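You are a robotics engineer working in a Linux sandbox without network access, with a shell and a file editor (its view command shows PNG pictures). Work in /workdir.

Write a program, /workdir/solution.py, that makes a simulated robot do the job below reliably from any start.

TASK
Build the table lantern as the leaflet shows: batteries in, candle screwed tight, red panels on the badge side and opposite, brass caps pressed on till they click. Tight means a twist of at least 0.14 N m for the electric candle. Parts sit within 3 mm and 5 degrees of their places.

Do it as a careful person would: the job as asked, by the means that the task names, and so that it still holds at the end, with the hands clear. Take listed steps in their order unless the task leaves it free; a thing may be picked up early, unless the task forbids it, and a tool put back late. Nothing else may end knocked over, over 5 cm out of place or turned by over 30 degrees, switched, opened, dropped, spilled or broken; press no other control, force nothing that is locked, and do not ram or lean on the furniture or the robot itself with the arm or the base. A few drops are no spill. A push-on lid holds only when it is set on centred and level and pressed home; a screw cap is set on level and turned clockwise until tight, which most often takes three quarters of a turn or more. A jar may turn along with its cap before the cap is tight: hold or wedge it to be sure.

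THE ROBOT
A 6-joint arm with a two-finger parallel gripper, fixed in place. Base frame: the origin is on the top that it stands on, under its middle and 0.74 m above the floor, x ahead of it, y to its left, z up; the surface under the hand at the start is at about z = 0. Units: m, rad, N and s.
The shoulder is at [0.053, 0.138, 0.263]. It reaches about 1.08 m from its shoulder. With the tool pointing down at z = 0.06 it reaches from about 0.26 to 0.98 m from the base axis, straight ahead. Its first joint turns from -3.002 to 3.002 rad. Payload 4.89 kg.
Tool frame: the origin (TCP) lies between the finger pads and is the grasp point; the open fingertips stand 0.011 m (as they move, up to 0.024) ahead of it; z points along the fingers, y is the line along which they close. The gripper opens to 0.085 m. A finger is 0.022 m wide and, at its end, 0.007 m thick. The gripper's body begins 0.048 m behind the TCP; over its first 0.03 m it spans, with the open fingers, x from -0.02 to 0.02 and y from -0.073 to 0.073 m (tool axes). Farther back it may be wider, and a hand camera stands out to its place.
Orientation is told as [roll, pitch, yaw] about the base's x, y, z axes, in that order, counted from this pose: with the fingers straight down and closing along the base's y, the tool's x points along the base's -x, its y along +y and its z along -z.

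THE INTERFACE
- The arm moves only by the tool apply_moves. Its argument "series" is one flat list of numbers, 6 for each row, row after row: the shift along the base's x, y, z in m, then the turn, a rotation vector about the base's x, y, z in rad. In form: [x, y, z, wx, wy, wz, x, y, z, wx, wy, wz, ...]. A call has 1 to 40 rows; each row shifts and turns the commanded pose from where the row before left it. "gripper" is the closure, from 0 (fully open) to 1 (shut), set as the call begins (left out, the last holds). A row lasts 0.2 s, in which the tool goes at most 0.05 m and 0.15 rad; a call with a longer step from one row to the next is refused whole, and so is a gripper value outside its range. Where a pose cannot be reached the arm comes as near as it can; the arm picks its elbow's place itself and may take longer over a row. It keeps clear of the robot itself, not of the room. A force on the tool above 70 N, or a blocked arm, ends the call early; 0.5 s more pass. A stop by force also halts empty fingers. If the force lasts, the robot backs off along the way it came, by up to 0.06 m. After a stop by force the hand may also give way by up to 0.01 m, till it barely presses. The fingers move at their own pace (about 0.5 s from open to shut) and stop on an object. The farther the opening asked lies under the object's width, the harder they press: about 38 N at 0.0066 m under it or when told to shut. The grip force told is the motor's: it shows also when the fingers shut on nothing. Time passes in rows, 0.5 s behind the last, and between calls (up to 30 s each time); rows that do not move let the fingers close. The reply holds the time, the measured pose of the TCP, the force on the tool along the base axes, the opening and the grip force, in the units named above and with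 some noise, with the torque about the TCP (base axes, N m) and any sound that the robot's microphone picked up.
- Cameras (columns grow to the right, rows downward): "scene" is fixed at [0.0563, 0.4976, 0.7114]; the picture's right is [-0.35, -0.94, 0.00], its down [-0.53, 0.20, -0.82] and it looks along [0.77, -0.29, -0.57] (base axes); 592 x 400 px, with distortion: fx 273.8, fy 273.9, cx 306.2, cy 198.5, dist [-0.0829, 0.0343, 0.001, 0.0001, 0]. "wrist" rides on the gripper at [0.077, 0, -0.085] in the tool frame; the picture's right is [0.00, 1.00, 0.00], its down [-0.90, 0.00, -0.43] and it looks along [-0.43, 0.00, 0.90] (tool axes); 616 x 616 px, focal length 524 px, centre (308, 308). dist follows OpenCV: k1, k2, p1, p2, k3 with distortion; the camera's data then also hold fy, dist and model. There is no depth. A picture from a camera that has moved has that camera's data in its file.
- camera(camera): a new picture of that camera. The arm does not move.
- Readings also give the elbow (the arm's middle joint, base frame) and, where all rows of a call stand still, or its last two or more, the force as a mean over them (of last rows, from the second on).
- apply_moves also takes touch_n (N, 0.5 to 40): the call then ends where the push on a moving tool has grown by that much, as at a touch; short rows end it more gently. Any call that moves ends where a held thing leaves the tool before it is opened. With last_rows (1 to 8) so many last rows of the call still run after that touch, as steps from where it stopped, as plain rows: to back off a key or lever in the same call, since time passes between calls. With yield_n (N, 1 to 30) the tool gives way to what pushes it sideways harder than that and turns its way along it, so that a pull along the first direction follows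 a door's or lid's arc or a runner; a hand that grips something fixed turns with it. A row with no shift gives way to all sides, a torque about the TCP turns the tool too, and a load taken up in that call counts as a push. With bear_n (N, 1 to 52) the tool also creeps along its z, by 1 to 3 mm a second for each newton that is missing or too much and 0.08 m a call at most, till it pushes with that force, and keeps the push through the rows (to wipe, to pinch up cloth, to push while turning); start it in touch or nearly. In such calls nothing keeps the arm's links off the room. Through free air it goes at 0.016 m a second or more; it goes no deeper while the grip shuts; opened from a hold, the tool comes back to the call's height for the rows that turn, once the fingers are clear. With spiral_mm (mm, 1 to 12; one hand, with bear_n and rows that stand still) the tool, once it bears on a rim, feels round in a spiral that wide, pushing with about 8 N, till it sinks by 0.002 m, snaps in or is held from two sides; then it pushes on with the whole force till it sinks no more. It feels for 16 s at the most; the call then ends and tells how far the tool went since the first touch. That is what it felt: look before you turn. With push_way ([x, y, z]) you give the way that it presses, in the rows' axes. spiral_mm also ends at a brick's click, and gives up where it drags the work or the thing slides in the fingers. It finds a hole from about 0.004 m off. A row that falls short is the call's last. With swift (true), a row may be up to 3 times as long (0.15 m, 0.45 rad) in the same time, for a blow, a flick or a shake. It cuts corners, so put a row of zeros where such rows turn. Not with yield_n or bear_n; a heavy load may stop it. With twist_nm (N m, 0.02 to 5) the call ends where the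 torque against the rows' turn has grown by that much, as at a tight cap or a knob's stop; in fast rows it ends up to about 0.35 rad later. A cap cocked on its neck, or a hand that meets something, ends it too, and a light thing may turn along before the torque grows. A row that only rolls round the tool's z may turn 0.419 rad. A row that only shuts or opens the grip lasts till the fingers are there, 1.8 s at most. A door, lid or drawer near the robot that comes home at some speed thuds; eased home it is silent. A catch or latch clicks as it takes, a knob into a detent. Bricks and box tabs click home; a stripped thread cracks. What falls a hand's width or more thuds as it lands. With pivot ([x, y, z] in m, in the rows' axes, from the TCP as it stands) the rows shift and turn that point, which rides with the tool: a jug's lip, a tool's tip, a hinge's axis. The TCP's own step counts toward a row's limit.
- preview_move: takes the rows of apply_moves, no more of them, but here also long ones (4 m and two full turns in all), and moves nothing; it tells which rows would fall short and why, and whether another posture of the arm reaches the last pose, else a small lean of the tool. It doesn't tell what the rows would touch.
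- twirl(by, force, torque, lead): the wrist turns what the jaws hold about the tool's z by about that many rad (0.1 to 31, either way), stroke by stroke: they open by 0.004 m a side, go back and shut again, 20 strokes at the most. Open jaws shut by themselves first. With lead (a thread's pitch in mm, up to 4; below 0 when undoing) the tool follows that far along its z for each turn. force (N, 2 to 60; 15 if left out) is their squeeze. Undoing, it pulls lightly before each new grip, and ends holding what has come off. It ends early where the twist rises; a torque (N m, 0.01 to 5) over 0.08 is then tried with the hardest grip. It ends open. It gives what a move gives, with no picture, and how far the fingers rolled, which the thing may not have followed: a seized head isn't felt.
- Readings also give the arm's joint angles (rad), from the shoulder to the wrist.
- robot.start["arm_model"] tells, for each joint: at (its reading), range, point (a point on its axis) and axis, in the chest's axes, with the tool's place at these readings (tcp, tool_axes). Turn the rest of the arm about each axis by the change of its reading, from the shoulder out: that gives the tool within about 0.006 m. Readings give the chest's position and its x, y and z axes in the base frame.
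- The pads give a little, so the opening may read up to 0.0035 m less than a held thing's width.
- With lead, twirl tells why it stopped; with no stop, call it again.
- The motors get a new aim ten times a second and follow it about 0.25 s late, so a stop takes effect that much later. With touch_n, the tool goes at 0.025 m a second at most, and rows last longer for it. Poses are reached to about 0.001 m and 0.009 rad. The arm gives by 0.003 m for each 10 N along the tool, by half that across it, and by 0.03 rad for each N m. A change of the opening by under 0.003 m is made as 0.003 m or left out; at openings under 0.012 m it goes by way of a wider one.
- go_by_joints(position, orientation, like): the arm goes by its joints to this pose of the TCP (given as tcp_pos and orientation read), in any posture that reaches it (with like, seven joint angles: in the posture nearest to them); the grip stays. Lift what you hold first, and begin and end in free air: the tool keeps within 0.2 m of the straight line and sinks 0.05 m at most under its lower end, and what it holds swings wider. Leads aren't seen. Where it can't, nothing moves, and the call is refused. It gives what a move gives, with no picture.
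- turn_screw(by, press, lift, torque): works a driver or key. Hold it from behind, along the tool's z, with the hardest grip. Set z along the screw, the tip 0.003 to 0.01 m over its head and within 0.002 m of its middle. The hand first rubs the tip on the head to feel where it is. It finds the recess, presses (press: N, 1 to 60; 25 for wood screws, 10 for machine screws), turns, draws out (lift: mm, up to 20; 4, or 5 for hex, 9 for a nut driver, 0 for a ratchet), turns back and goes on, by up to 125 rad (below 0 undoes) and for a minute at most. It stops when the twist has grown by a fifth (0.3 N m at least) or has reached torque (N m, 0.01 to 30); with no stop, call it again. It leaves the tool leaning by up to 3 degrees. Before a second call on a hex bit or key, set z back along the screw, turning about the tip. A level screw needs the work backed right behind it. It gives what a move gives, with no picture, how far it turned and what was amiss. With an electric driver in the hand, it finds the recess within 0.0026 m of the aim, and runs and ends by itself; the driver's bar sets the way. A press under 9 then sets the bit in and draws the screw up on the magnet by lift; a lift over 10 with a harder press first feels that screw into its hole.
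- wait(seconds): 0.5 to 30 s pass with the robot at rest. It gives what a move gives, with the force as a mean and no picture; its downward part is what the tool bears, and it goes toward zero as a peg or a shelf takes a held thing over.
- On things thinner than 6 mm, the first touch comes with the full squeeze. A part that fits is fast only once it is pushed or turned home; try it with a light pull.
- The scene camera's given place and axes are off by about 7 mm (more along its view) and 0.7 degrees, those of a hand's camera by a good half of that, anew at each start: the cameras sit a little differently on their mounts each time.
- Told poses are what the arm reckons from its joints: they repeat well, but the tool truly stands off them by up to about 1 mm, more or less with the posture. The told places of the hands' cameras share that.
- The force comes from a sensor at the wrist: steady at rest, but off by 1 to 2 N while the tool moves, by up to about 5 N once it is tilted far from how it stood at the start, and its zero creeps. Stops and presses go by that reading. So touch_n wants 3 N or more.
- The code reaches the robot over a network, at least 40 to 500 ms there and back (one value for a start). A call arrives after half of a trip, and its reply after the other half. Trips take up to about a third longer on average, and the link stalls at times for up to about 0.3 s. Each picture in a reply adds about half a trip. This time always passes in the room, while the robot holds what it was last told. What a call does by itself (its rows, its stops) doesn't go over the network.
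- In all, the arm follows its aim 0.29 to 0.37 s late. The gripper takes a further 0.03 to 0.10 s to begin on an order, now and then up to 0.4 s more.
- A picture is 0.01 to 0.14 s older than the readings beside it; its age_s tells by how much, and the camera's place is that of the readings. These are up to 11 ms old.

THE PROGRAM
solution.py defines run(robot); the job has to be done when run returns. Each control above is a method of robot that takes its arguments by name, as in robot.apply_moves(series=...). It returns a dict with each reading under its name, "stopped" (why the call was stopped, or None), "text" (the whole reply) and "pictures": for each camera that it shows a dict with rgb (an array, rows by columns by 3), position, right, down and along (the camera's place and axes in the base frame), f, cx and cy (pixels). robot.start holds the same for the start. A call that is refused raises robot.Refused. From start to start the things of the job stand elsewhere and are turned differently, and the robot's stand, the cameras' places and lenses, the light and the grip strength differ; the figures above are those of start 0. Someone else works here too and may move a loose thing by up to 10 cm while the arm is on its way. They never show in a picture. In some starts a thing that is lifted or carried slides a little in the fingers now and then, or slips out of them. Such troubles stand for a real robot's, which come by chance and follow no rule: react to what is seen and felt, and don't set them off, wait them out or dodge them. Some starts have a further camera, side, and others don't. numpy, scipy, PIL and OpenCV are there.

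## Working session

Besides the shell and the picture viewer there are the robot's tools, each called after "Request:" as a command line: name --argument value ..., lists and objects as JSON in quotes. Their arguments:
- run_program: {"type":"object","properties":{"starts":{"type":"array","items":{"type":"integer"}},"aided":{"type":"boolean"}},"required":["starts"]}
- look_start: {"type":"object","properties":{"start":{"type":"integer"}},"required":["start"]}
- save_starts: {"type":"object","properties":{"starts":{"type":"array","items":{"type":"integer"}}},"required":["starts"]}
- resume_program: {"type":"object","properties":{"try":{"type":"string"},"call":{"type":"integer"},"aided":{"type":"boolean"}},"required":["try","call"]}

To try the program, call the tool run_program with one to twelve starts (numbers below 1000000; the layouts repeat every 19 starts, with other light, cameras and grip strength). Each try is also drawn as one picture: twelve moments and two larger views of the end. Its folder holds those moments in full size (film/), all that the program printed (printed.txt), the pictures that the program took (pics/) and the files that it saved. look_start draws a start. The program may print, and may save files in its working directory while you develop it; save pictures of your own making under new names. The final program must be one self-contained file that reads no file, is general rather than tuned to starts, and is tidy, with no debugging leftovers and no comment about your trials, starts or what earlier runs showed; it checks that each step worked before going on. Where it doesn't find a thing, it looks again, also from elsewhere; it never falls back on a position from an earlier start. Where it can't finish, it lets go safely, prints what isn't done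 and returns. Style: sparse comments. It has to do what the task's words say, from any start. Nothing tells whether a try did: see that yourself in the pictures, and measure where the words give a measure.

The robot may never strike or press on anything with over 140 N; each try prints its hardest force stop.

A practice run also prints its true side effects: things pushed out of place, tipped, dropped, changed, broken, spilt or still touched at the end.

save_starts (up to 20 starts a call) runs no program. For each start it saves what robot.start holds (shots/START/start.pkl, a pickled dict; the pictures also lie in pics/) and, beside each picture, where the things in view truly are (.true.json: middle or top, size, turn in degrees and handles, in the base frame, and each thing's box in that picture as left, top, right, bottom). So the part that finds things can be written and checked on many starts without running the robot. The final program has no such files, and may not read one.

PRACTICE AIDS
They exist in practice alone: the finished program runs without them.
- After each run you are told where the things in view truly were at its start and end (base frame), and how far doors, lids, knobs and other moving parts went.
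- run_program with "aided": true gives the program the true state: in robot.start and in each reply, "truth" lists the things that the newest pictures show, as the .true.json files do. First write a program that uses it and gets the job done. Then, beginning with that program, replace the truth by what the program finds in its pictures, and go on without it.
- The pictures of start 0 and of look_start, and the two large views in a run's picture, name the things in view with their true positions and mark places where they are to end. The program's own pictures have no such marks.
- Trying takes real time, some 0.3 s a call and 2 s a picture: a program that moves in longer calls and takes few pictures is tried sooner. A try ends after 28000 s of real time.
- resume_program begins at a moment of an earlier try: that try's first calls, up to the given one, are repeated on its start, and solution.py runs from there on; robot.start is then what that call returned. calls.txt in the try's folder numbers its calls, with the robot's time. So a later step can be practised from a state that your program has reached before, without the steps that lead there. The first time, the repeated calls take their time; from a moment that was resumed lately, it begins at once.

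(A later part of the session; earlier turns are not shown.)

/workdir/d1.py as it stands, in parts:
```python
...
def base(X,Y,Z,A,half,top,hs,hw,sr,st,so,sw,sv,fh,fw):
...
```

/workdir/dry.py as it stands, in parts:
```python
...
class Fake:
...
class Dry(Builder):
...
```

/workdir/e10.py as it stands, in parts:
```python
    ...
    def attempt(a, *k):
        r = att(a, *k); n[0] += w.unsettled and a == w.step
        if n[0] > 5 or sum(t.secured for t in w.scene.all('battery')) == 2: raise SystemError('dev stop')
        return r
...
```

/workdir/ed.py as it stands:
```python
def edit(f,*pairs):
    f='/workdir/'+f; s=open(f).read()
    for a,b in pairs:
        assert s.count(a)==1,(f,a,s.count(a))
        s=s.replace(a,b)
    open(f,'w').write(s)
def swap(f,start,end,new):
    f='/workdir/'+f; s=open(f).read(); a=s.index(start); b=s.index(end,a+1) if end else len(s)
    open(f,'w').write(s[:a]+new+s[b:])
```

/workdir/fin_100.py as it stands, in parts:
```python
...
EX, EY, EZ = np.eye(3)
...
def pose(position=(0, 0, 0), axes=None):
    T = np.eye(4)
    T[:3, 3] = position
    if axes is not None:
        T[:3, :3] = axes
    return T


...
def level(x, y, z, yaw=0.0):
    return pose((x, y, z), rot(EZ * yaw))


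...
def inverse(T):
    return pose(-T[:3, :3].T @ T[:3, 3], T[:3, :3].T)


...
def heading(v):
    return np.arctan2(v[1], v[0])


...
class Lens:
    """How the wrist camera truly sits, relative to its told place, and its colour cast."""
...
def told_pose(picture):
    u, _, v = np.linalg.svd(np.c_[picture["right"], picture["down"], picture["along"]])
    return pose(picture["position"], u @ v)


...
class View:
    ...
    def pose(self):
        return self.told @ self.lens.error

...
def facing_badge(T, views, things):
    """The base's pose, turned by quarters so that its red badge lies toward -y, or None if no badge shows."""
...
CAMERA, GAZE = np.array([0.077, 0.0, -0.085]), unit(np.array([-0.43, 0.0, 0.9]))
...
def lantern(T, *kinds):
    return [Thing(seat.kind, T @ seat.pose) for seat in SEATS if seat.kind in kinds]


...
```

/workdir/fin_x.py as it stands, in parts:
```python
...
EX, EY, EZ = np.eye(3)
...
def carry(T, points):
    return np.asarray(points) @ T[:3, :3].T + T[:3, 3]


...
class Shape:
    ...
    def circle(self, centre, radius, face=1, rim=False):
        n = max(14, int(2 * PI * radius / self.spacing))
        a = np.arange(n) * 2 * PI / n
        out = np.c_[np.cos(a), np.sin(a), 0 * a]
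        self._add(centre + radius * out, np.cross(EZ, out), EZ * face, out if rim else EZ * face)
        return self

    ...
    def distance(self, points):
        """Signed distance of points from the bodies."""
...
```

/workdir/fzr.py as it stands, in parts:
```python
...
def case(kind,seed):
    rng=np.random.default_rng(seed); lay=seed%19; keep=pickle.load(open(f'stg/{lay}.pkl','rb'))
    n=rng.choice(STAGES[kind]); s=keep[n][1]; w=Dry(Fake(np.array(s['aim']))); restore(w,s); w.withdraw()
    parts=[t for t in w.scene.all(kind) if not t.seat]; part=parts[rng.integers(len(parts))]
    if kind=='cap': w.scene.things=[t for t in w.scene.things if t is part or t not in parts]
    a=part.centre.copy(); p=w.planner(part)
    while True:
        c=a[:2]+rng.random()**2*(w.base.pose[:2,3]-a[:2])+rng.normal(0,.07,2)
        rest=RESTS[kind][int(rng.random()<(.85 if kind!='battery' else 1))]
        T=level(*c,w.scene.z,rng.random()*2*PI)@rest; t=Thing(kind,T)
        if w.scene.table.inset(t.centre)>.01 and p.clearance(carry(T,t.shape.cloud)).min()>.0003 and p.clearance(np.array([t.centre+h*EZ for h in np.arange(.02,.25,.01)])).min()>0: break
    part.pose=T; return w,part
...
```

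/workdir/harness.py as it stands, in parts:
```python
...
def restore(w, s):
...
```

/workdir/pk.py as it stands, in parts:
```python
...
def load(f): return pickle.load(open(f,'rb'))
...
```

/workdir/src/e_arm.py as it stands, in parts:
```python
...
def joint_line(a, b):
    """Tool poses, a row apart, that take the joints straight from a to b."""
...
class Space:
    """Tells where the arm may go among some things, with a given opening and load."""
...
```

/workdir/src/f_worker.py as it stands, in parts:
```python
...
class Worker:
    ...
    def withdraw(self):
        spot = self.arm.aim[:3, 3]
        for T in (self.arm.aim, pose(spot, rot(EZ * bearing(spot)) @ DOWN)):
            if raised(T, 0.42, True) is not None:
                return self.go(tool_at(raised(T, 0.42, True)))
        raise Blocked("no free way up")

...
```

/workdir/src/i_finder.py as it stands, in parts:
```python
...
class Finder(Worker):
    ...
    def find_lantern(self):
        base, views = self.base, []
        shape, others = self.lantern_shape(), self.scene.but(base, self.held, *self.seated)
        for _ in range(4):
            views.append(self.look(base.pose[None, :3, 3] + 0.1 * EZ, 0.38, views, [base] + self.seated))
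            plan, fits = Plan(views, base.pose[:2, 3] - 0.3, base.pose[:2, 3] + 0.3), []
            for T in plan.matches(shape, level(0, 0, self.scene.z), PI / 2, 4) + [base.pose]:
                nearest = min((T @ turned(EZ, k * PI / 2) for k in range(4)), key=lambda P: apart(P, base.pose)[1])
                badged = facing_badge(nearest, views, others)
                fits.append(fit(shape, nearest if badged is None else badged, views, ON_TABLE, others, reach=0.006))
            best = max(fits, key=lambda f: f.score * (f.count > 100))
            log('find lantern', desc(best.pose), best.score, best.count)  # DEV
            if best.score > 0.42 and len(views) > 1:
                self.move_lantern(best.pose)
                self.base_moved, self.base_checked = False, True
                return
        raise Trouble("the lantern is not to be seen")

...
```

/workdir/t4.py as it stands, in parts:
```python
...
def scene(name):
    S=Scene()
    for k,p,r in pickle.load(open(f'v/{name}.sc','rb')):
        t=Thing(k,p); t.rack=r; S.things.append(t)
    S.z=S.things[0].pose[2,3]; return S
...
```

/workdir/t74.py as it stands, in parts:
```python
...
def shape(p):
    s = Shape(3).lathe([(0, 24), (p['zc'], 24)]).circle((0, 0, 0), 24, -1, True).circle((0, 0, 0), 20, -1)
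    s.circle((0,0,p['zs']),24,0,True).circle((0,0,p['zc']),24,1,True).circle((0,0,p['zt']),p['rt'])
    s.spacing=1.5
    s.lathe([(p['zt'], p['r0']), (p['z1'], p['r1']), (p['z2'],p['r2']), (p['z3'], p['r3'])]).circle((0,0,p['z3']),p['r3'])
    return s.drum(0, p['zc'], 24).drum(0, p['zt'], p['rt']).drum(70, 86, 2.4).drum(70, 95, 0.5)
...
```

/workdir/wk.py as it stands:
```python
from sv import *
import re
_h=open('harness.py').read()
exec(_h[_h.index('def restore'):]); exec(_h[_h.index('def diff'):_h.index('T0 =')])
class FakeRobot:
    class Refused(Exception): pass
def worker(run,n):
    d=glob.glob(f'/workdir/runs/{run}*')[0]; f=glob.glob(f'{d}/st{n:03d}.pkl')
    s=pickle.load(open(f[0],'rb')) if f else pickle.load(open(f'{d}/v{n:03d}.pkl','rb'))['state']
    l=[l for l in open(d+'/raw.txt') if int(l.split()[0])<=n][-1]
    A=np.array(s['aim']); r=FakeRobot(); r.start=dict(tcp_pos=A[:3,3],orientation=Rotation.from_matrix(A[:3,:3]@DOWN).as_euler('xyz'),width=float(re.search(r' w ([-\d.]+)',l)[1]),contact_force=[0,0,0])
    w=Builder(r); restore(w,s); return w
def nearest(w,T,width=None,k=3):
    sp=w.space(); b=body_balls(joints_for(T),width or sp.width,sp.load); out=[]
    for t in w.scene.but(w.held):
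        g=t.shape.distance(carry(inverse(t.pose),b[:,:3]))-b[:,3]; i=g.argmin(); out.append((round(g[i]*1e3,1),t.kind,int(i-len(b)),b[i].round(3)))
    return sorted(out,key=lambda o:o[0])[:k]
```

View /workdir/v/b.png

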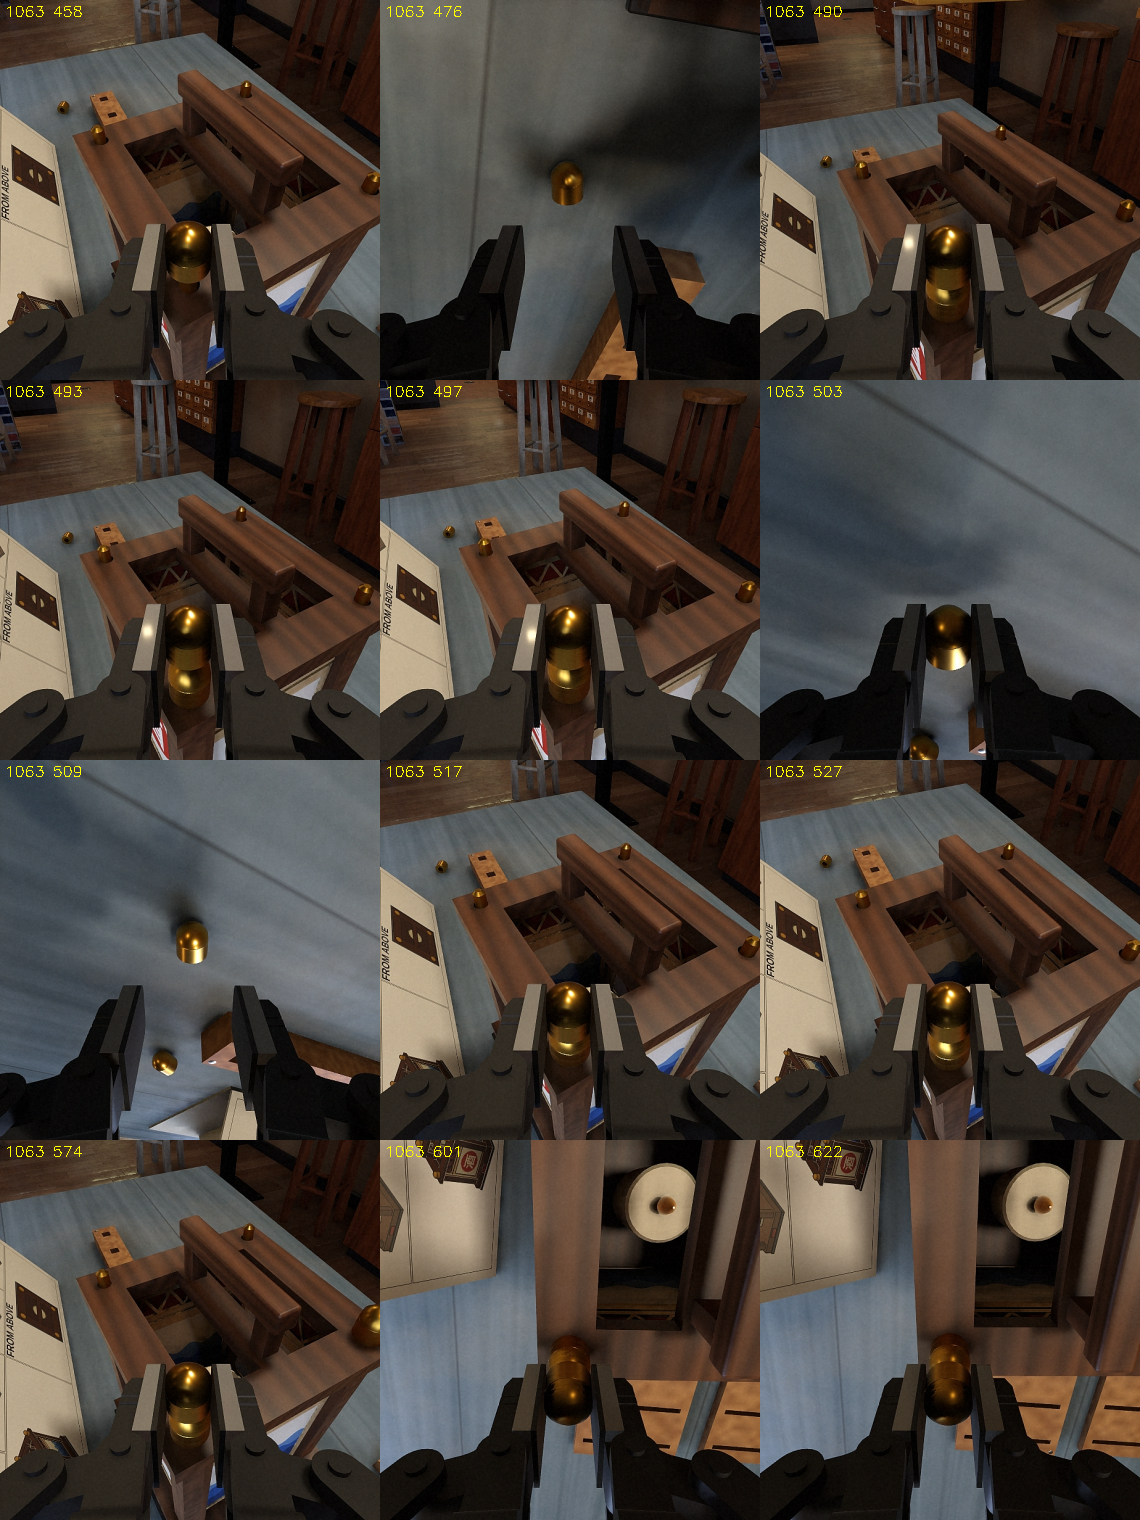

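View /workdir/v/c.png

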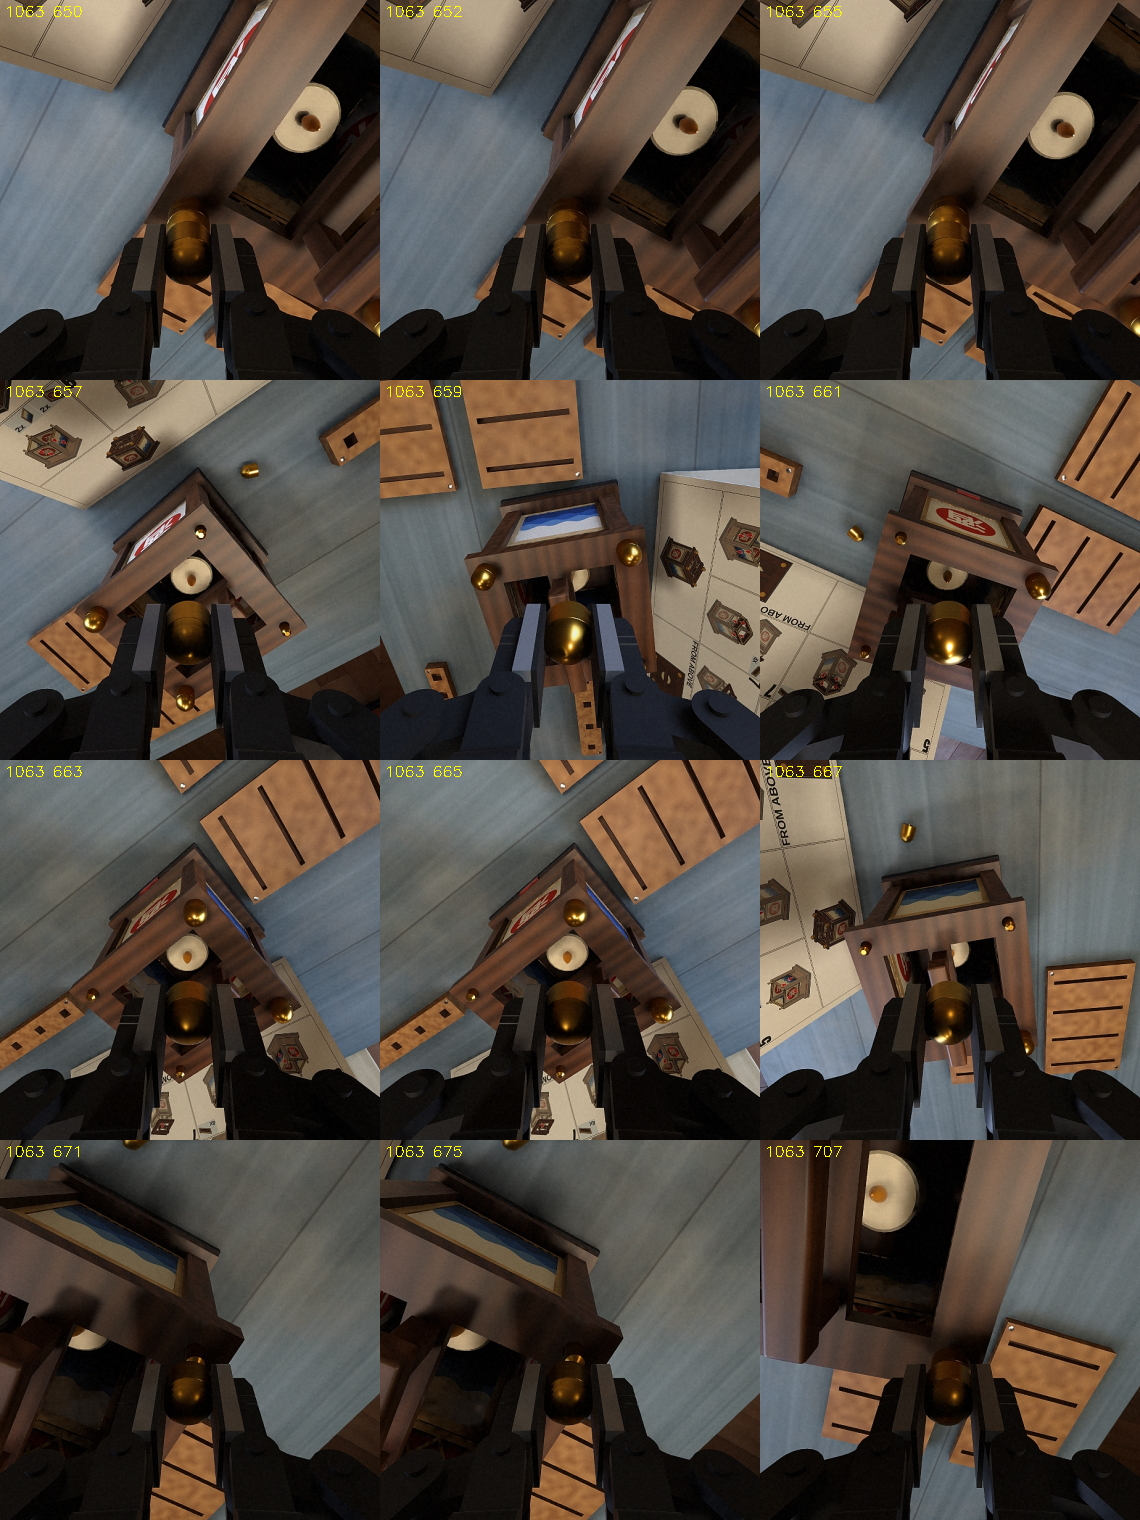

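View /workdir/v/a.png

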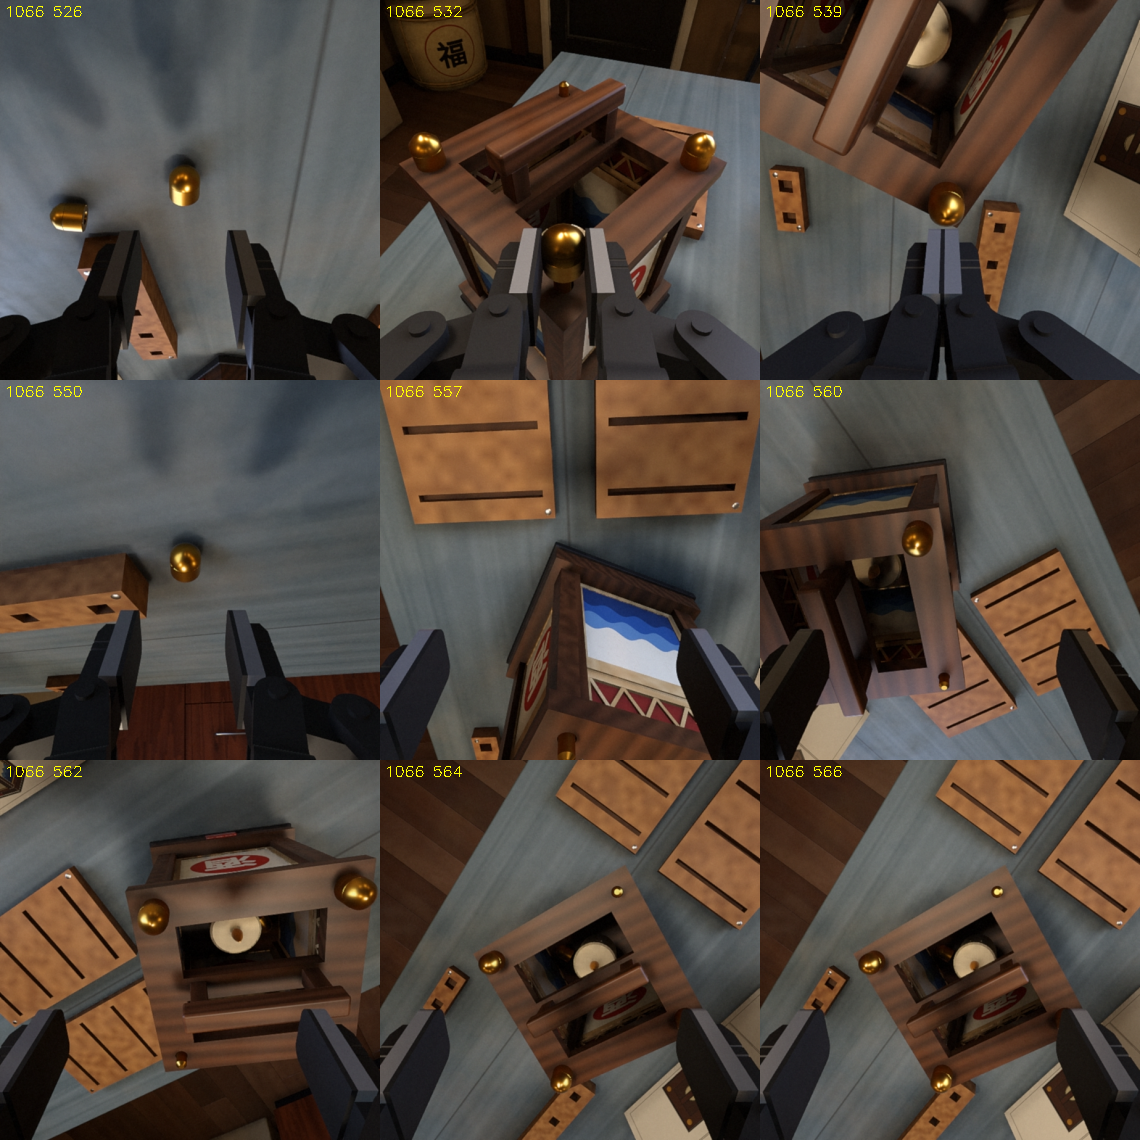

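```bash
cd /workdir && sed -n 1,110p src/a_geom.py; grep -n "def facing_badge" -A22 src/*.py; sed -n 198,290p src/i_finder.py; grep -n "class View" -A32 src/c_vision.py; cat runs/104_start1063/pics/485_wrist.json
```

```text
"""Builds the table lantern, finding every part with the wrist camera."""
import collections
import contextlib
import copy
import functools
import itertools

import cv2
import numpy as np
from scipy import fft
from scipy.spatial.distance import cdist
from scipy.spatial.transform import Rotation

PI = np.pi
MM = 1e-3
EX, EY, EZ = np.eye(3)
DOWN = np.diag([-1.0, 1.0, -1.0])


# ---------------------------------------------------------------- poses

def rot(vector):
    return cv2.Rodrigues(np.asarray(vector, float))[0]


def rotvec(matrix):
    return Rotation.from_matrix(matrix).as_rotvec()


def pose(position=(0, 0, 0), axes=None):
    T = np.eye(4)
    T[:3, 3] = position
    if axes is not None:
        T[:3, :3] = axes
    return T


def turned(axis, angle):
    return pose(axes=rot(axis * angle))


def level(x, y, z, yaw=0.0):
    return pose((x, y, z), rot(EZ * yaw))


def shifted(T, by):
    return pose(T[:3, 3] + by, T[:3, :3])


def inverse(T):
    return pose(-T[:3, :3].T @ T[:3, 3], T[:3, :3].T)


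def carry(T, points):
    return np.asarray(points) @ T[:3, :3].T + T[:3, 3]


def unit(v):
    return v / np.maximum(np.linalg.norm(v, axis=-1, keepdims=True), 1e-12)


def heading(v):
    return np.arctan2(v[1], v[0])


def wrap(angle, period=2 * PI):
    return (angle + period / 2) % period - period / 2


def apart(A, B):
    """Distance and angle between two poses."""
    cosine = (np.sum(A[:3, :3] * B[:3, :3]) - 1) / 2
    return np.linalg.norm(A[:3, 3] - B[:3, 3]), np.arccos(np.clip(cosine, -1, 1))


def near(A, B, distance, angle):
    return bool(np.all(np.less(apart(A, B), (distance, angle))))


def between(A, B, steps):
    turn = rotvec(B[:3, :3] @ A[:3, :3].T)
    return [pose(A[:3, 3] + (B[:3, 3] - A[:3, 3]) * t, rot(turn * t) @ A[:3, :3])
            for t in np.arange(1, steps + 1) / steps]


# ---------------------------------------------------------------- shapes

class Shape:
    """Visible edges and solid bodies of a thing. Built in mm, kept in m."""

    def __init__(self, spacing=4.0, berth=0.0, least=2):
        self.spacing, self.least = spacing, least
        self.berth = berth * MM
        self.edges = np.zeros((0, 4, 3))
        self.rings = np.zeros((0, 3))
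        self.boxes = []
        self.drums = []

    def _add(self, points, tangents, face, other):
        rows = np.stack(np.broadcast_arrays(points * MM, tangents, face, other), axis=1)
        self.edges = np.concatenate([self.edges, rows])

    def _marks(self, length, least):
        n = max(least, int(length / self.spacing + 0.37))
        return (np.arange(n) + 0.75) / (n + 0.5)

    def line(self, a, b, face, other=None):
        a, b = np.array(a, float), np.array(b, float)
        t = self._marks(np.linalg.norm(b - a), self.least)[:, None]
        self._add(a + (b - a) * t, unit(b - a), face, face if other is None else other)
src/d_scene.py:429:def facing_badge(T, views, things):
src/d_scene.py-430-    """The base's pose, turned by quarters so that its red badge lies toward -y, or None if no badge shows."""
src/d_scene.py-431-    badge = np.c_[np.linspace(-0.012, 0.012, 9), np.full(9, -0.0772), np.full(9, 0.029)]
src/d_scene.py-432-
src/d_scene.py-433-    def glow(P):
src/d_scene.py-434-        t = tint_at(carry(P, badge), views, [*things, Thing("base", P)])
src/d_scene.py-435-        return np.percentile(2 * t[:, 0] - 1.5 * t[:, 1], 75) if len(t) else -np.inf
src/d_scene.py-436-    best = max((T @ turned(EZ, k * PI / 2) for k in range(4)), key=glow)
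src/d_scene.py-437-    return best if glow(best) > 0.6 else None
src/d_scene.py-438-
src/d_scene.py-439-
src/d_scene.py-440-def grooved(T, face, views, things):
src/d_scene.py-441-    """1 where the views show a dark groove along this face of a post, -1 where they show none, else 0."""
src/d_scene.py-442-    line = np.linspace(0.04, 0.165, 16)[:, None] * EZ + 0.009 * face
src/d_scene.py-443-    lanes, darkness = [carry(T, line + off * np.cross(EZ, face)) for off in (-0.006, 0, 0.006)], []
src/d_scene.py-444-    for view in views:
src/d_scene.py-445-        seen = view.sees(lanes[0], things) & view.sees(lanes[2], things)
src/d_scene.py-446-        if seen.sum() > 3 and unit(carry(inverse(T), view.pose[:3, 3]) - 0.12 * EZ) @ face > 0.2:
src/d_scene.py-447-            left, middle, right = (sample(view.logs, view.project(lane[seen]))[:, 0] for lane in lanes)
src/d_scene.py-448-            darkness.append(np.median(np.minimum(left, right) - middle))
src/d_scene.py-449-    return np.sign(max(darkness, default=0.25) - 0.25)
src/d_scene.py-450-
src/d_scene.py-451-
    def forget(self, thing):
        self.last_seen[thing.kind] = np.r_[thing.centre[:2], self.scene.z]
        self.scene.things.remove(thing)

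    def see_leaflet(self, leaflet):
        """Corrects the leaflet's pose after it has been moved."""
        views = []
        with contextlib.suppress(Blocked):
            for end in (-0.12, 0.12):
                views.append(self.look(carry(leaflet.pose, [(end, 0.12, 0.21)]), 0.3, (), [leaflet]))
        found = fit(leaflet.shape, leaflet.pose, views, ON_TABLE, self.scene.but(leaflet), reach=0.012)
        log('  seen', diff(inverse(leaflet.pose) @ found.pose), found.score, found.count)  # DEV
        if found.support > 1:
            leaflet.pose = found.pose

    def restock(self, kind):
        """Looks for a missing thing: round the spot where it was last, then all over the table."""
        spot, views = self.last_seen.pop(kind, None), []
        if kind == "leaflet":
            return self.scene.find_leaflet(Plan(self.fresh_survey(), *WORK_AREA))
        self.open_to(OPEN)
        if spot is not None:
            around = spot + 0.06 * np.array([(a, b, 0.2) for a, b in CORNERS + ((0, 0),)])
            for _ in range(4):
                views.append(self.look(around, 0.3 + 1.2 * SHAPES[kind].radius, views))
                if len(views) > 1 and self.search(kind, views):
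                    return
        if not self.search(kind, views + self.fresh_survey()):
            raise Trouble(f"a {kind} is not to be found")

    def search(self, kind, views):
        """Adds missing things of this kind that show in their rack, in a seat or on the table."""
        scene, wanted, added = self.scene, NEEDED[kind], []
        fits = [(fit_racked(part, views, scene.things), None) for part in scene.empty_slots(kind)]
        for seat in self.free_seats(kind):
            place = self.base.pose @ seat.pose
            if kind == "candle":
                found, sits = fit_on_socket(place, views, scene.things)
                fits.append((found, seat if sits else None))
            else:
                fits.append((fit(SHAPES[kind], place, views, (0.0005, 0.0005, 0.002, 0, 0, 0), scene.things, reach=0.003), seat))
        log('  slots', [(round(f.score, 2), f.count) for f, _ in fits])  # DEV
        for found, seat in sorted(fits, key=lambda pair: -pair[0].score):
            if found.score > 0.55 and found.count > 40 and seat not in self.felt_empty and len(scene.all(kind)) < wanted:
                added.append(Thing(kind, self.base.pose @ seat.pose if seat else found.pose))
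                added[-1].seat = seat
                scene.things.append(added[-1])
        if kind in ROUND:
            added += self.follow_hints(kind, views)
        if kind in MARKINGS and len(scene.all(kind)) < wanted:
            added += scene.add_found(kind, scene.find_astray(kind, views), wanted, astray=True)
        log('search', kind, [desc(t.pose) for t in added])  # DEV
        for part in added:
            if not part.seat and (kind == "panel" or (kind == "post" and part.upright)):
                self.read_marks(part, views)
        return added

    def confirm(self, part, view):
        """Corrects the pose of a part that is about to be taken."""
        before, rest = part.pose, Scene(self.scene.but(part), self.scene.table)
        if part.astray:
            found = fit(part.shape, before, [view], (0.002, 0.002, 0.0007, 0.02, 0.02, 0.04), rest.things)
        elif f"{part.kind} rack" in RACKS:
            found = fit(part.shape, before, [view], (0.001, 0.001, 0.0003, 0.01, 0.003, 0.01), rest.things, before, 0.002)
        else:
            turn = 0 if part.kind in ROUND and part.upright else 0.1
            found = fit(part.shape, before, [view], (0.004, 0.004, 0, 0, 0, turn), rest.things)
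        log('  confirm', diff(inverse(before) @ found.pose), found.score, found.count)  # DEV
        for rival in rest.find_round(part.kind, [view]) if part.kind in ROUND else ():
            other = Thing(part.kind, rival.pose)
            if rival.score > found.score + 0.1 and np.linalg.norm(other.centre - part.centre) < 0.04 and rest.room_for(other):
                log('  rival', desc(rival.pose), rival.score)  # DEV
                found = rival
        if part.kind == "cap":
            found = right_way_round(found, view, rest.things)
        if found.score < least_score(part.kind) - 0.02:
            self.forget(part)
            raise Trouble(f"the {part.kind} is not where it was")
        part.pose = found.pose
        if not near(before, part.pose, 0.007, 0.3):
            raise Trouble(f"the {part.kind} has shifted")
40:class View:
41-    def __init__(self, picture, lens, tool, width, load=()):
42-        self.rgb = np.ascontiguousarray(picture["rgb"], np.uint8)
43-        self.told, self.lens, self.tool, self.load = told_pose(picture), lens, tool, load
44-        self.hand = hand_shape(round(width / MM))
45-        self.focal = picture["f"]
46-        self.middle = np.array([picture["cx"], picture["cy"]]) - 0.5
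47-        self.size = np.array(self.rgb.shape[1::-1])
48-
49-    @property
50-    def pose(self):
51-        return self.told @ self.lens.error
52-
53-    @functools.cached_property
54-    def smooth(self):
55-        return cv2.GaussianBlur(self.rgb.astype(np.float32), (0, 0), 0.7)
56-
57-    @functools.cached_property
58-    def slopes(self):
59-        return gradients(self.smooth)
60-
61-    @functools.cached_property
62-    def field(self):
63-        return edge_field(self.rgb, 1.5, 0.04)
64-
65-    @functools.cached_property
66-    def logs(self):
67-        return np.log(cv2.GaussianBlur(self.smooth, (0, 0), 0.8) + 6)
68-
69-    @property
70-    def tints(self):
71-        """Log colours with the table's own colour taken out."""
72-        return self.logs - self.lens.cast
{"position": [0.4615, -0.2895, 0.4626], "right": [0.5851, 0.811, -0.0062], "down": [0.7332, -0.5257, 0.4315], "along": [0.3467, -0.257, -0.9021], "f": 524.3, "cx": 308.0, "cy": 308.0, "age_s": 0.09}
```

```bash
cd /workdir && cat > t94.py <<'E'
from fin_100 import *
import json
B=level(.6,-.38,.02,1.66); rng=np.random.default_rng(0)
for k in range(1,61):
    B=level(.6,-.38,.02,1.66+rng.normal(0,.002))@inverse(B)@B
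    if k%5==0 and k>25: print(k,np.abs(B[:3,:3]@B[:3,:3].T-np.eye(3)).max())
def view(n):
    p=json.load(open(f'runs/104_start1063/pics/{n}_wrist.json')); p['rgb']=cv2.imread(f'runs/104_start1063/pics/{n}_wrist.png')[...,::-1]
    C=told_pose(p); ax=np.c_[EY,np.cross(GAZE,EY),GAZE]; return View(p,Lens(),C@inverse(pose(CAMERA,ax)),.018)
B=level(.593,-.384,.02,np.radians(95)); parts=lantern(B,'post','panel','strip','frame')
for ns in ((485,487),(657,659),(657,659,661,663),(665,667)):
    vs=[view(n) for n in ns]
    print(ns,[None if P is None else round(np.degrees(heading(P[:3,0]))) for P in (facing_badge(B,vs,[]),facing_badge(B,vs,parts))])
E
python3 t94.py; grep -n "inverse(" src/*.py | grep -v "carry(inverse\|# DEV" | cut -c1-190
```

```text
30 1.1218135931301276e-07
35 3.589800167902446e-06
40 0.00011484499264624581
45 0.00366917791825061
50 0.11094897973674078
55 0.9761038511387266
60 0.9999999999986626
(485, 487) [-85, 5]
(657, 659) [-85, 5]
(657, 659, 661, 663) [95, 95]
(665, 667) [95, 95]
src/a_geom.py:50:def inverse(T):
src/b_parts.py:103:        self.members = [(shape, seat, inverse(seat)) for shape, seat in members]
src/c_vision.py:87:            back, rest = inverse(self.tool), points[seen]
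src/c_vision.py:105:            back = inverse(thing.pose)
src/c_vision.py:212:        T, pivot = after @ inverse(pivot) @ T, after
src/c_vision.py:232:                C = inverse(view.pose)
src/d_scene.py:158:    return [T @ middle @ turn @ inverse(middle) for turn in turns]
src/e_arm.py:127:        self.things = [(t.shape, inverse(t.pose), t.centre) for t in things]
src/g_grips.py:357:        if any(self.room(T @ inverse(start) @ part.pose) < need for T in straight(start, end, 0.012)) or not wanted(spot, turn):
src/i_finder.py:148:        back = inverse(self.base.pose)
src/i_finder.py:152:        change = level(*T[:2, 3], self.scene.z, heading(T[:3, 0])) @ inverse(self.base.pose)
src/j_handler.py:40:        error = inverse(arm.tool) @ part.pose @ grip.tool
src/j_handler.py:42:        self.hold = pose(error[:3, 3] * (1, 0, 1), rot(rotvec(error[:3, :3]) * EY)) @ inverse(grip.settled)
src/j_handler.py:51:        righting = level(*pivot[:3, 3], heading(pivot[:3, 0])) @ inverse(pivot)
src/j_handler.py:81:            swung = [shifted(pads @ turned(EY, 0.02 * k) @ inverse(pads) @ part.pose, -0.008 * EZ) for k in range(-steps, steps + 1)]
src/j_handler.py:89:            part.pose, self.hold = found.pose, inverse(tool) @ found.pose
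src/j_handler.py:108:        return shifted(goal, height * EZ) @ inverse(self.hold)
src/j_handler.py:165:                                                inverse(self.hold), self.held_width, 0.002)
src/j_handler.py:169:        place = inverse(self.base.pose) @ goal
src/j_handler.py:190:            goal = planner.putting(places, 0.03, inverse(self.hold), self.held_width, 0.002)[2]
src/j_handler.py:220:            aim = seen.pose @ inverse(top) @ goal if seen.support > 1.5 else goal
src/j_handler.py:273:        touching = inverse(self.base.pose) @ poses[np.argmin(costs)]
src/j_handler.py:357:        hold = inverse(arm.tool) @ thing.pose
src/j_handler.py:358:        stopped = arm.line(T @ inverse(thing.pose) @ arm.aim, 0.004, touch_n=25 if thing is self.base else 8)
```

```bash
cd /workdir && python3 - <<'E'
from ed import edit
edit('src/a_geom.py',("""def inverse(T):
    return pose(-T[:3, :3].T @ T[:3, 3], T[:3, :3].T)
""","""def inverse(T):
    return np.linalg.inv(T)
"""))
edit('src/i_finder.py',("badged = facing_badge(nearest, views, others)","badged = None if self.seated else facing_badge(nearest, views, others)"))
import cv2,numpy as np,json
ims=[cv2.imread(f'runs/104_start1066/pics/{n}_wrist.png') for n in (557,560,562,564)]
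ims=[(255*(i/255)**.6).astype(np.uint8) for i in ims]
cv2.imwrite('v/a.png',np.vstack([np.hstack(ims[:2]),np.hstack(ims[2:])]))
for n in (550,557,560,562,564,566):
    p=json.load(open(f'runs/104_start1066/pics/{n}_wrist.json')); a=np.array(p['along']); e=np.array(p['position']); print(n,(e+a*(.032-e[2])/a[2]).round(3))
E
sed -n 112,130p src/i_finder.py; grep -n "def room_for" -A14 src/d_scene.py; grep -n "def find_round" -A32 src/d_scene.py; grep -n "def add_found" -A16 src/d_scene.py
```

```text
550 [0.583 0.074 0.032]
557 [ 0.724 -0.421  0.032]
560 [ 0.725 -0.424  0.032]
562 [ 0.725 -0.421  0.032]
564 [ 0.729 -0.317  0.032]
566 [ 0.73  -0.317  0.032]
    def follow_hints(self, kind, views):
        """Adds the round things that these views hint at and that close looks from two sides bear out."""
        scene, visited, added = self.scene, [], []
        for hint in scene.find_round(kind, views):
            guess, close = Thing(kind, hint.pose), []
            if len(scene.all(kind)) == NEEDED[kind] or hint.score < CHANCE or len(visited) > 7:
                break
            if scene.room_for(guess) and all(np.linalg.norm(guess.centre - spot) > 0.04 for spot in visited):
                visited.append(guess.centre)
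                with contextlib.suppress(Blocked):
                    for _ in range(2):
                        close.append(self.look(carry(guess.pose, guess.shape.cloud), 0.25, close))
                fits = [f for f in scene.find_round(kind, close) if near(f.pose, hint.pose, 0.1, 4)]
                if fit(guess.shape, hint.pose, close, ON_TABLE, scene.things).support > -1:
                    fits.append(hint)
                added += scene.add_found(kind, fits, NEEDED[kind])
                log('  hint', kind, desc(hint.pose), hint.score, '->', max([f.score for f in fits], default=0.0), [desc(t.pose) for t in added[-1:]])  # DEV
        return added

253:    def room_for(self, thing):
254-        if thing.astray:
255-            return all(np.linalg.norm(o.centre - thing.centre) > 0.03 for o in self.all(thing.kind))
256-        spokes = carry(thing.pose, thing.shape.cloud) - thing.centre
257-        points = np.concatenate([thing.centre + share * spokes for share in (0, 0.35, 0.7, 1)])
258-        return all(o.shape.distance(carry(inverse(o.pose), points)).min() + o.shape.berth > -0.004
259-                   and np.linalg.norm(o.centre - thing.centre) > 0.01 for o in self.but(thing))
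260-
261-    def find_flat(self, kind, plan):
262-        """Places where the pictures show a flat-sided thing of this kind stand on the table, the best first."""
263-        shape, fits = SHAPES[kind], []
264-        for T in plan.matches(shape, level(0, 0, self.z), PI, 5):
265-            views = showing(plan.views, T[:3, 3], shape.radius)
266-            if kind == "frame":
267-                T = max((T, T @ turned(EZ, PI / 2)), key=lambda P: fit(FRAME_HANDLE, P, views, ON_TABLE).score)
332:    def find_round(self, kind, views):
333-        """Places where the pictures show a round thing of this kind, the best first."""
334-        shape, fits = SHAPES[kind], []
335-        for spot, rest in self.colour_spots(kind, views):
336-            best = showing(views, spot, 0)[:4]
337-            yaws = [0] if rest[2, 2] > 0.9 else np.arange(0, 2 * PI, min(PI / 8, 0.012 / shape.radius))
338-            for T in likeliest(shape, [level(*spot, yaw) @ rest for yaw in yaws], best, self.things, 0.006, 0.0015)[:3]:
339-                fits.append(fit(shape, T, best, ON_TABLE, self.things, reach=0.1 * shape.radius))
340-        return sorted((f for f in fits if f.count > 25), key=lambda f: -f.score)
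341-
342-    def add_found(self, kind, fits, wanted, astray=False):
343-        added = []
344-        for found in fits:
345-            thing = Thing(kind, found.pose)
346-            thing.astray = astray
347-            if found.score > least_score(kind) and len(self.all(kind)) < wanted and self.room_for(thing):
348-                self.things.append(thing)
349-                added.append(thing)
350-        return added
351-
352-
353-def rack_load(kind, T):
354-    part, foot = RACKS[kind]
355-    return [Thing(part, T @ level(x, 0, foot, PI / 2)) for x in RACK_SLOTS]
356-
357-
358-def fit_racked(thing, views, others):
359-    """How a part stands in the slot in whose middle it was put."""
360-    if thing.kind == "post":
361-        turns, spread = [turned(EZ, k * PI / 2) for k in range(4)], (0.001, 0.001, 0.0005, 0.008, 0.008, 0.02)
362-    else:
363-        turns = [turned(EX, a) for a in np.linspace(-1, 1, 25) * RACK_LEAN[thing.kind]]
364-        spread = (0.002, 0.001, 0.0005, 0.02, 0.002, 0.01)
342:    def add_found(self, kind, fits, wanted, astray=False):
343-        added = []
344-        for found in fits:
345-            thing = Thing(kind, found.pose)
346-            thing.astray = astray
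347-            if found.score > least_score(kind) and len(self.all(kind)) < wanted and self.room_for(thing):
348-                self.things.append(thing)
349-                added.append(thing)
350-        return added
351-
352-
353-def rack_load(kind, T):
354-    part, foot = RACKS[kind]
355-    return [Thing(part, T @ level(x, 0, foot, PI / 2)) for x in RACK_SLOTS]
356-
357-
358-def fit_racked(thing, views, others):
```

View /workdir/v/a.png

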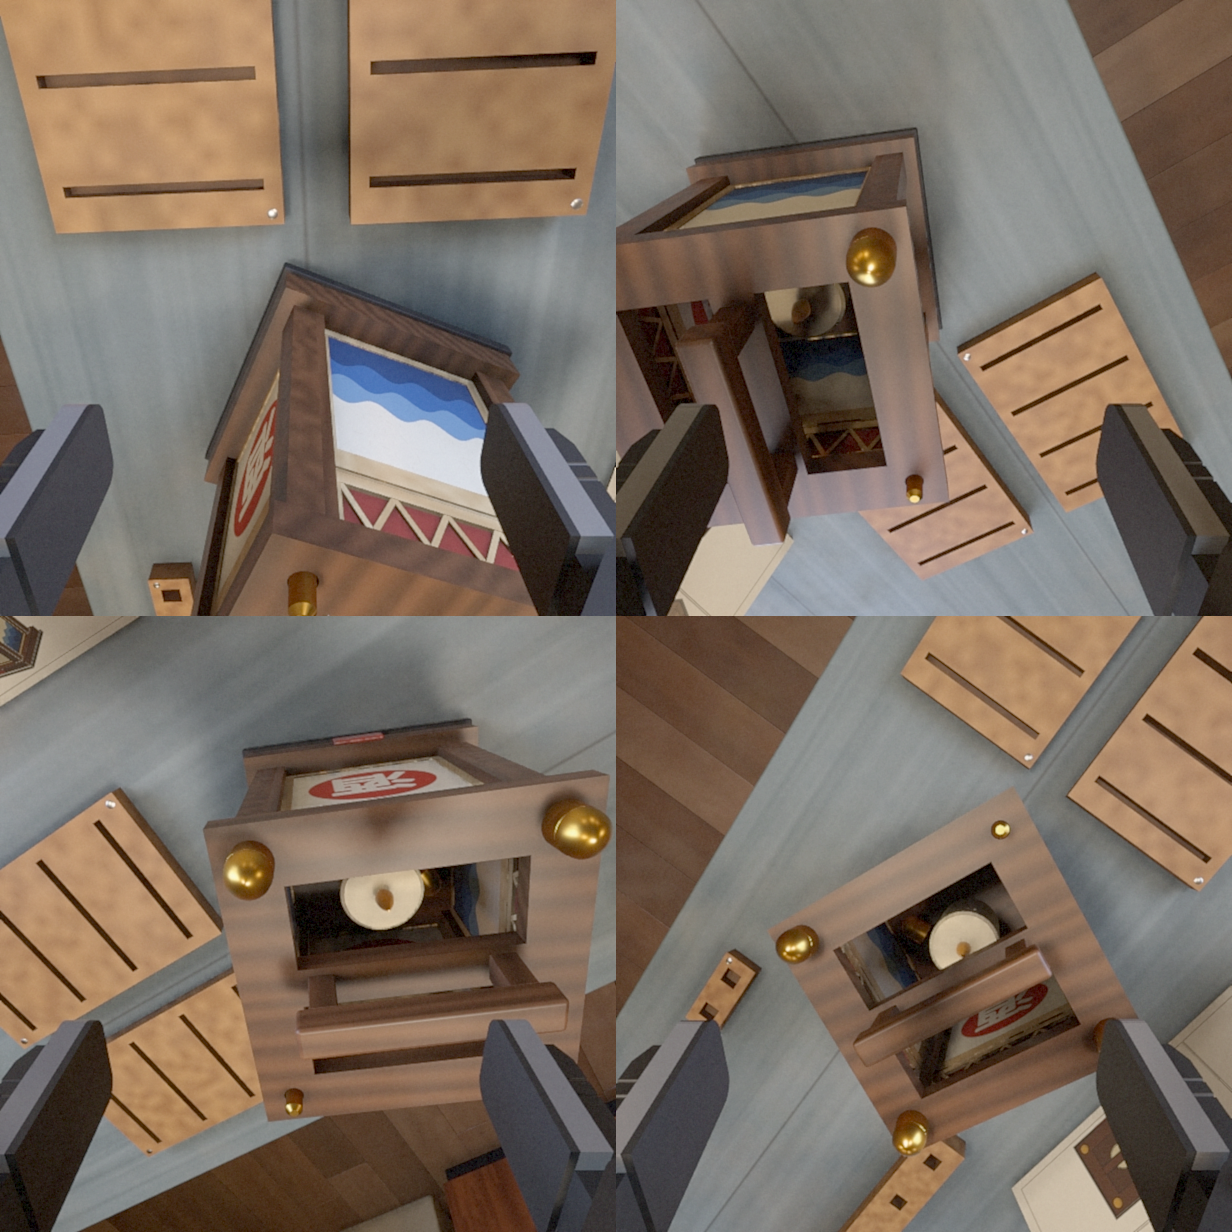

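```bash
cd /workdir && cat dry.py | head -62; cat > t95.py <<'E'
from t85 import *
ims=[]
for lay in map(int,sys.argv[2:]):
    keep=pickle.load(open(f'stg/{lay}.pkl','rb')); s=keep[16][1]; w=Dry(Fake(np.array(s['aim']))); restore(w,s); w.withdraw()
    im=np.full((400,300,3),255,np.uint8); g=np.mgrid[:400,:300].reshape(2,-1).T; b=w.base.pose[:3,3]; P=np.c_[b[0]+(g[:,1]-170)/450,b[1]-(g[:,0]-280)/450,0*g[:,0]+w.scene.z+.006]
    px=lambda p:(int((p[0]-b[0])*450+170),int(280-(p[1]-b[1])*450))
    cv2.polylines(im,[np.array([px(p) for p in w.scene.table.outline])],True,(0,0,0))
    for t in w.scene.things:
        for h in (-.004,0,.05,.1,.15,.2,.25): im[(t.shape.distance(carry(inverse(t.pose),P+h*EZ))<=0).reshape(400,300)]=(170,170,170)
    old=Space.improved; out=[]
    def imp(sp,route,cost):
        r=old(sp,route,cost); c=[(0,0,255),(255,0,0),(0,140,0),(200,0,200),(0,140,200),(0,0,0)][len(out)%6]
        spots=np.array([T[:3,3] for a,b_ in zip(r,r[1:]) for T in joint_line(a,b_)])
        for p in spots: cv2.circle(im,px(p),2,c,-1)
        out.append((round(cost(r),1),len(spots),int((np.abs(carry(inverse(w.base.pose),spots)[:,:2]).max(1)<.05).sum()))); return r
    Space.improved=imp
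    for _ in range(40):
        if not w.attempt(w.step): break
    Space.improved=old; print(lay,[tuple(map(float,o)) for o in out],flush=True); cv2.putText(im,str(lay),(4,16),0,.5,(0,0,0)); ims.append(im)
cv2.imwrite(f'v/{sys.argv[1]}.png',np.hstack(ims))
E
time (python3 t95.py b 2 1 3 5 7 & python3 t95.py c 8 11 14 16 18; wait); python3 -c "
import cv2,numpy as np
cv2.imwrite('v/a.png',np.vstack([cv2.imread('v/b.png'),cv2.imread('v/c.png')]))"
```

```text
"""dry.py [-v] run... : plan the whole job offline from a run's first full state"""
from wk import *
import wk,dev,traceback,warnings; warnings.simplefilter("ignore")
LOGS=[]
import os
def _log(*a):
    LOGS.append(a)
    if os.environ.get("V") and a[0][0]!=" ": print(round(time.process_time()),*a,file=sys.stderr,flush=True)
dev.log=_log
dev.diff=diff; dev.save=lambda w:0
class Fake:
    class Refused(Exception): pass
    def __init__(s,T): s.T=T; s.w=.085; s.start=s.read(); s.next=0; s.q=[]
    def read(s,stopped=None):
        return dict(tcp_pos=s.T[:3,3].copy(),orientation=Rotation.from_matrix(s.T[:3,:3]@DOWN).as_euler('xyz'),width=s.w,contact_force=[0,0,0],torque=[0,0,0],stopped=stopped,text='',grasp_force=0)
    def apply_moves(s,series,gripper=None,**k):
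        for r in np.reshape(series,(-1,6)): s.T=pose(s.T[:3,3]+r[:3],rot(r[3:])@s.T[:3,:3]); q=joints_for(s.T); s.q+=[q]*(q is not None)
        if gripper is not None: s.w=max((1-gripper)*OPEN,s.next); s.next=0
        return s.read()
class Dry(Builder):
    def snap(s):
        if s.held: s.held.pose=s.arm.tool@s.hold
        class V:
            def without_load(s): return s
        return V()
    def restock(s,k): raise SystemExit('restock '+k)
    def see_leaflet(s,*a): pass
    def confirm(s,*a): pass
    def see_hold(s,*a): pass
    def see_candle(s,*a): return 0.01
    def see_lantern(s,v): return s.base.pose
    def find_lantern(s): s.base_moved=False
    def close_on(s,tool,g): s.arm.robot.next=g.least; return super().close_on(tool,g)
    def lower(s,goal,*st): s.arm.line(s.over(goal,max(st[-1][0],0)))
    def push(s,t,*a): return True
    def screw(s,c):
        s.close_on,keep=(lambda *a:1/0),s.close_on
        try: super().screw(c)
        except ZeroDivisionError: pass
        finally: s.close_on=keep
    def press(s,part):
        th=s.arm.through; s.arm.through=lambda *st,**k: th((shifted(st[-1][0],.008*EZ),.04))
        try: super().press(part)
        finally: s.arm.through=th
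def first_state(run):
    for f in sorted(glob.glob(f'runs/{run}*/st*.pkl')):
        s=pickle.load(open(f,'rb'))
        if 'take_stock' not in s['chores']: return s
def dry(s,change=None):
    LOGS.clear(); w=Dry(Fake(np.array(s['aim']))); restore(w,s); t=time.time(); w.arm.robot.w=0
    if change: change(w)
    for L in w.scene.all('leaflet'):
        if shoulder_gap(L)<.011: w.nudge(L)
    import io,contextlib; o=io.StringIO()
    with contextlib.redirect_stdout(o):
        try: w.build(); w.finish()
        except SystemExit as e: print(e)
        except Exception as e: print(' '.join(traceback.format_exc().split(chr(10))[-5:])[-300:])
    q=np.array(w.arm.robot.q); c=collections.Counter(a[0] for a in LOGS)
    return f"{time.time()-t:.0f}s down {c['DOWN']} slide {[a[1] for a in LOGS if a[0]=='SLIDE']} q {q.min(0)[:2].round(1)} {dict(collections.Counter(o.getvalue().strip().split(chr(10))))}"
if __name__=='__main__':
    for r in sys.argv[1:]:
2 [(0.7, 22.0, 0.0), (2.7, 39.0, 0.0), (1.5, 34.0, 0.0), (2.2, 23.0, 2.0)]
8 [(2.8, 35.0, 0.0), (1.4, 22.0, 0.0), (1.9, 38.0, 0.0), (1.3, 36.0, 0.0)]
11 [(1.6, 31.0, 0.0), (1.4, 33.0, 0.0), (1.7, 16.0, 0.0), (0.5, 15.0, 0.0)]
1 [(1.6, 25.0, 0.0), (3.5, 43.0, 0.0), (1.1, 36.0, 0.0), (1.9, 24.0, 3.0)]
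3 [(0.9, 17.0, 0.0), (0.6, 19.0, 0.0), (0.9, 23.0, 0.0), (1.4, 39.0, 0.0)]
14 [(1.0, 19.0, 0.0), (1.1, 22.0, 0.0), (1.3, 37.0, 0.0), (3.2, 30.0, 0.0)]
16 [(0.7, 18.0, 0.0), (1.4, 34.0, 0.0), (1.0, 20.0, 0.0), (2.4, 18.0, 0.0)]
5 [(0.8, 24.0, 0.0), (0.8, 17.0, 0.0), (1.1, 31.0, 0.0), (1.0, 22.0, 0.0), (1.0, 19.0, 0.0)]
7 [(1.5, 31.0, 0.0), (0.7, 18.0, 0.0), (0.8, 22.0, 0.0), (3.0, 19.0, 0.0)]
18 [(1.2, 17.0, 0.0), (0.5, 17.0, 0.0), (0.9, 30.0, 0.0), (1.1, 36.0, 0.0), (0.8, 25.0, 0.0), (1.2, 34.0, 0.0)]
real	2m22.349s
user	4m31.306s
sys	0m2.185s
```

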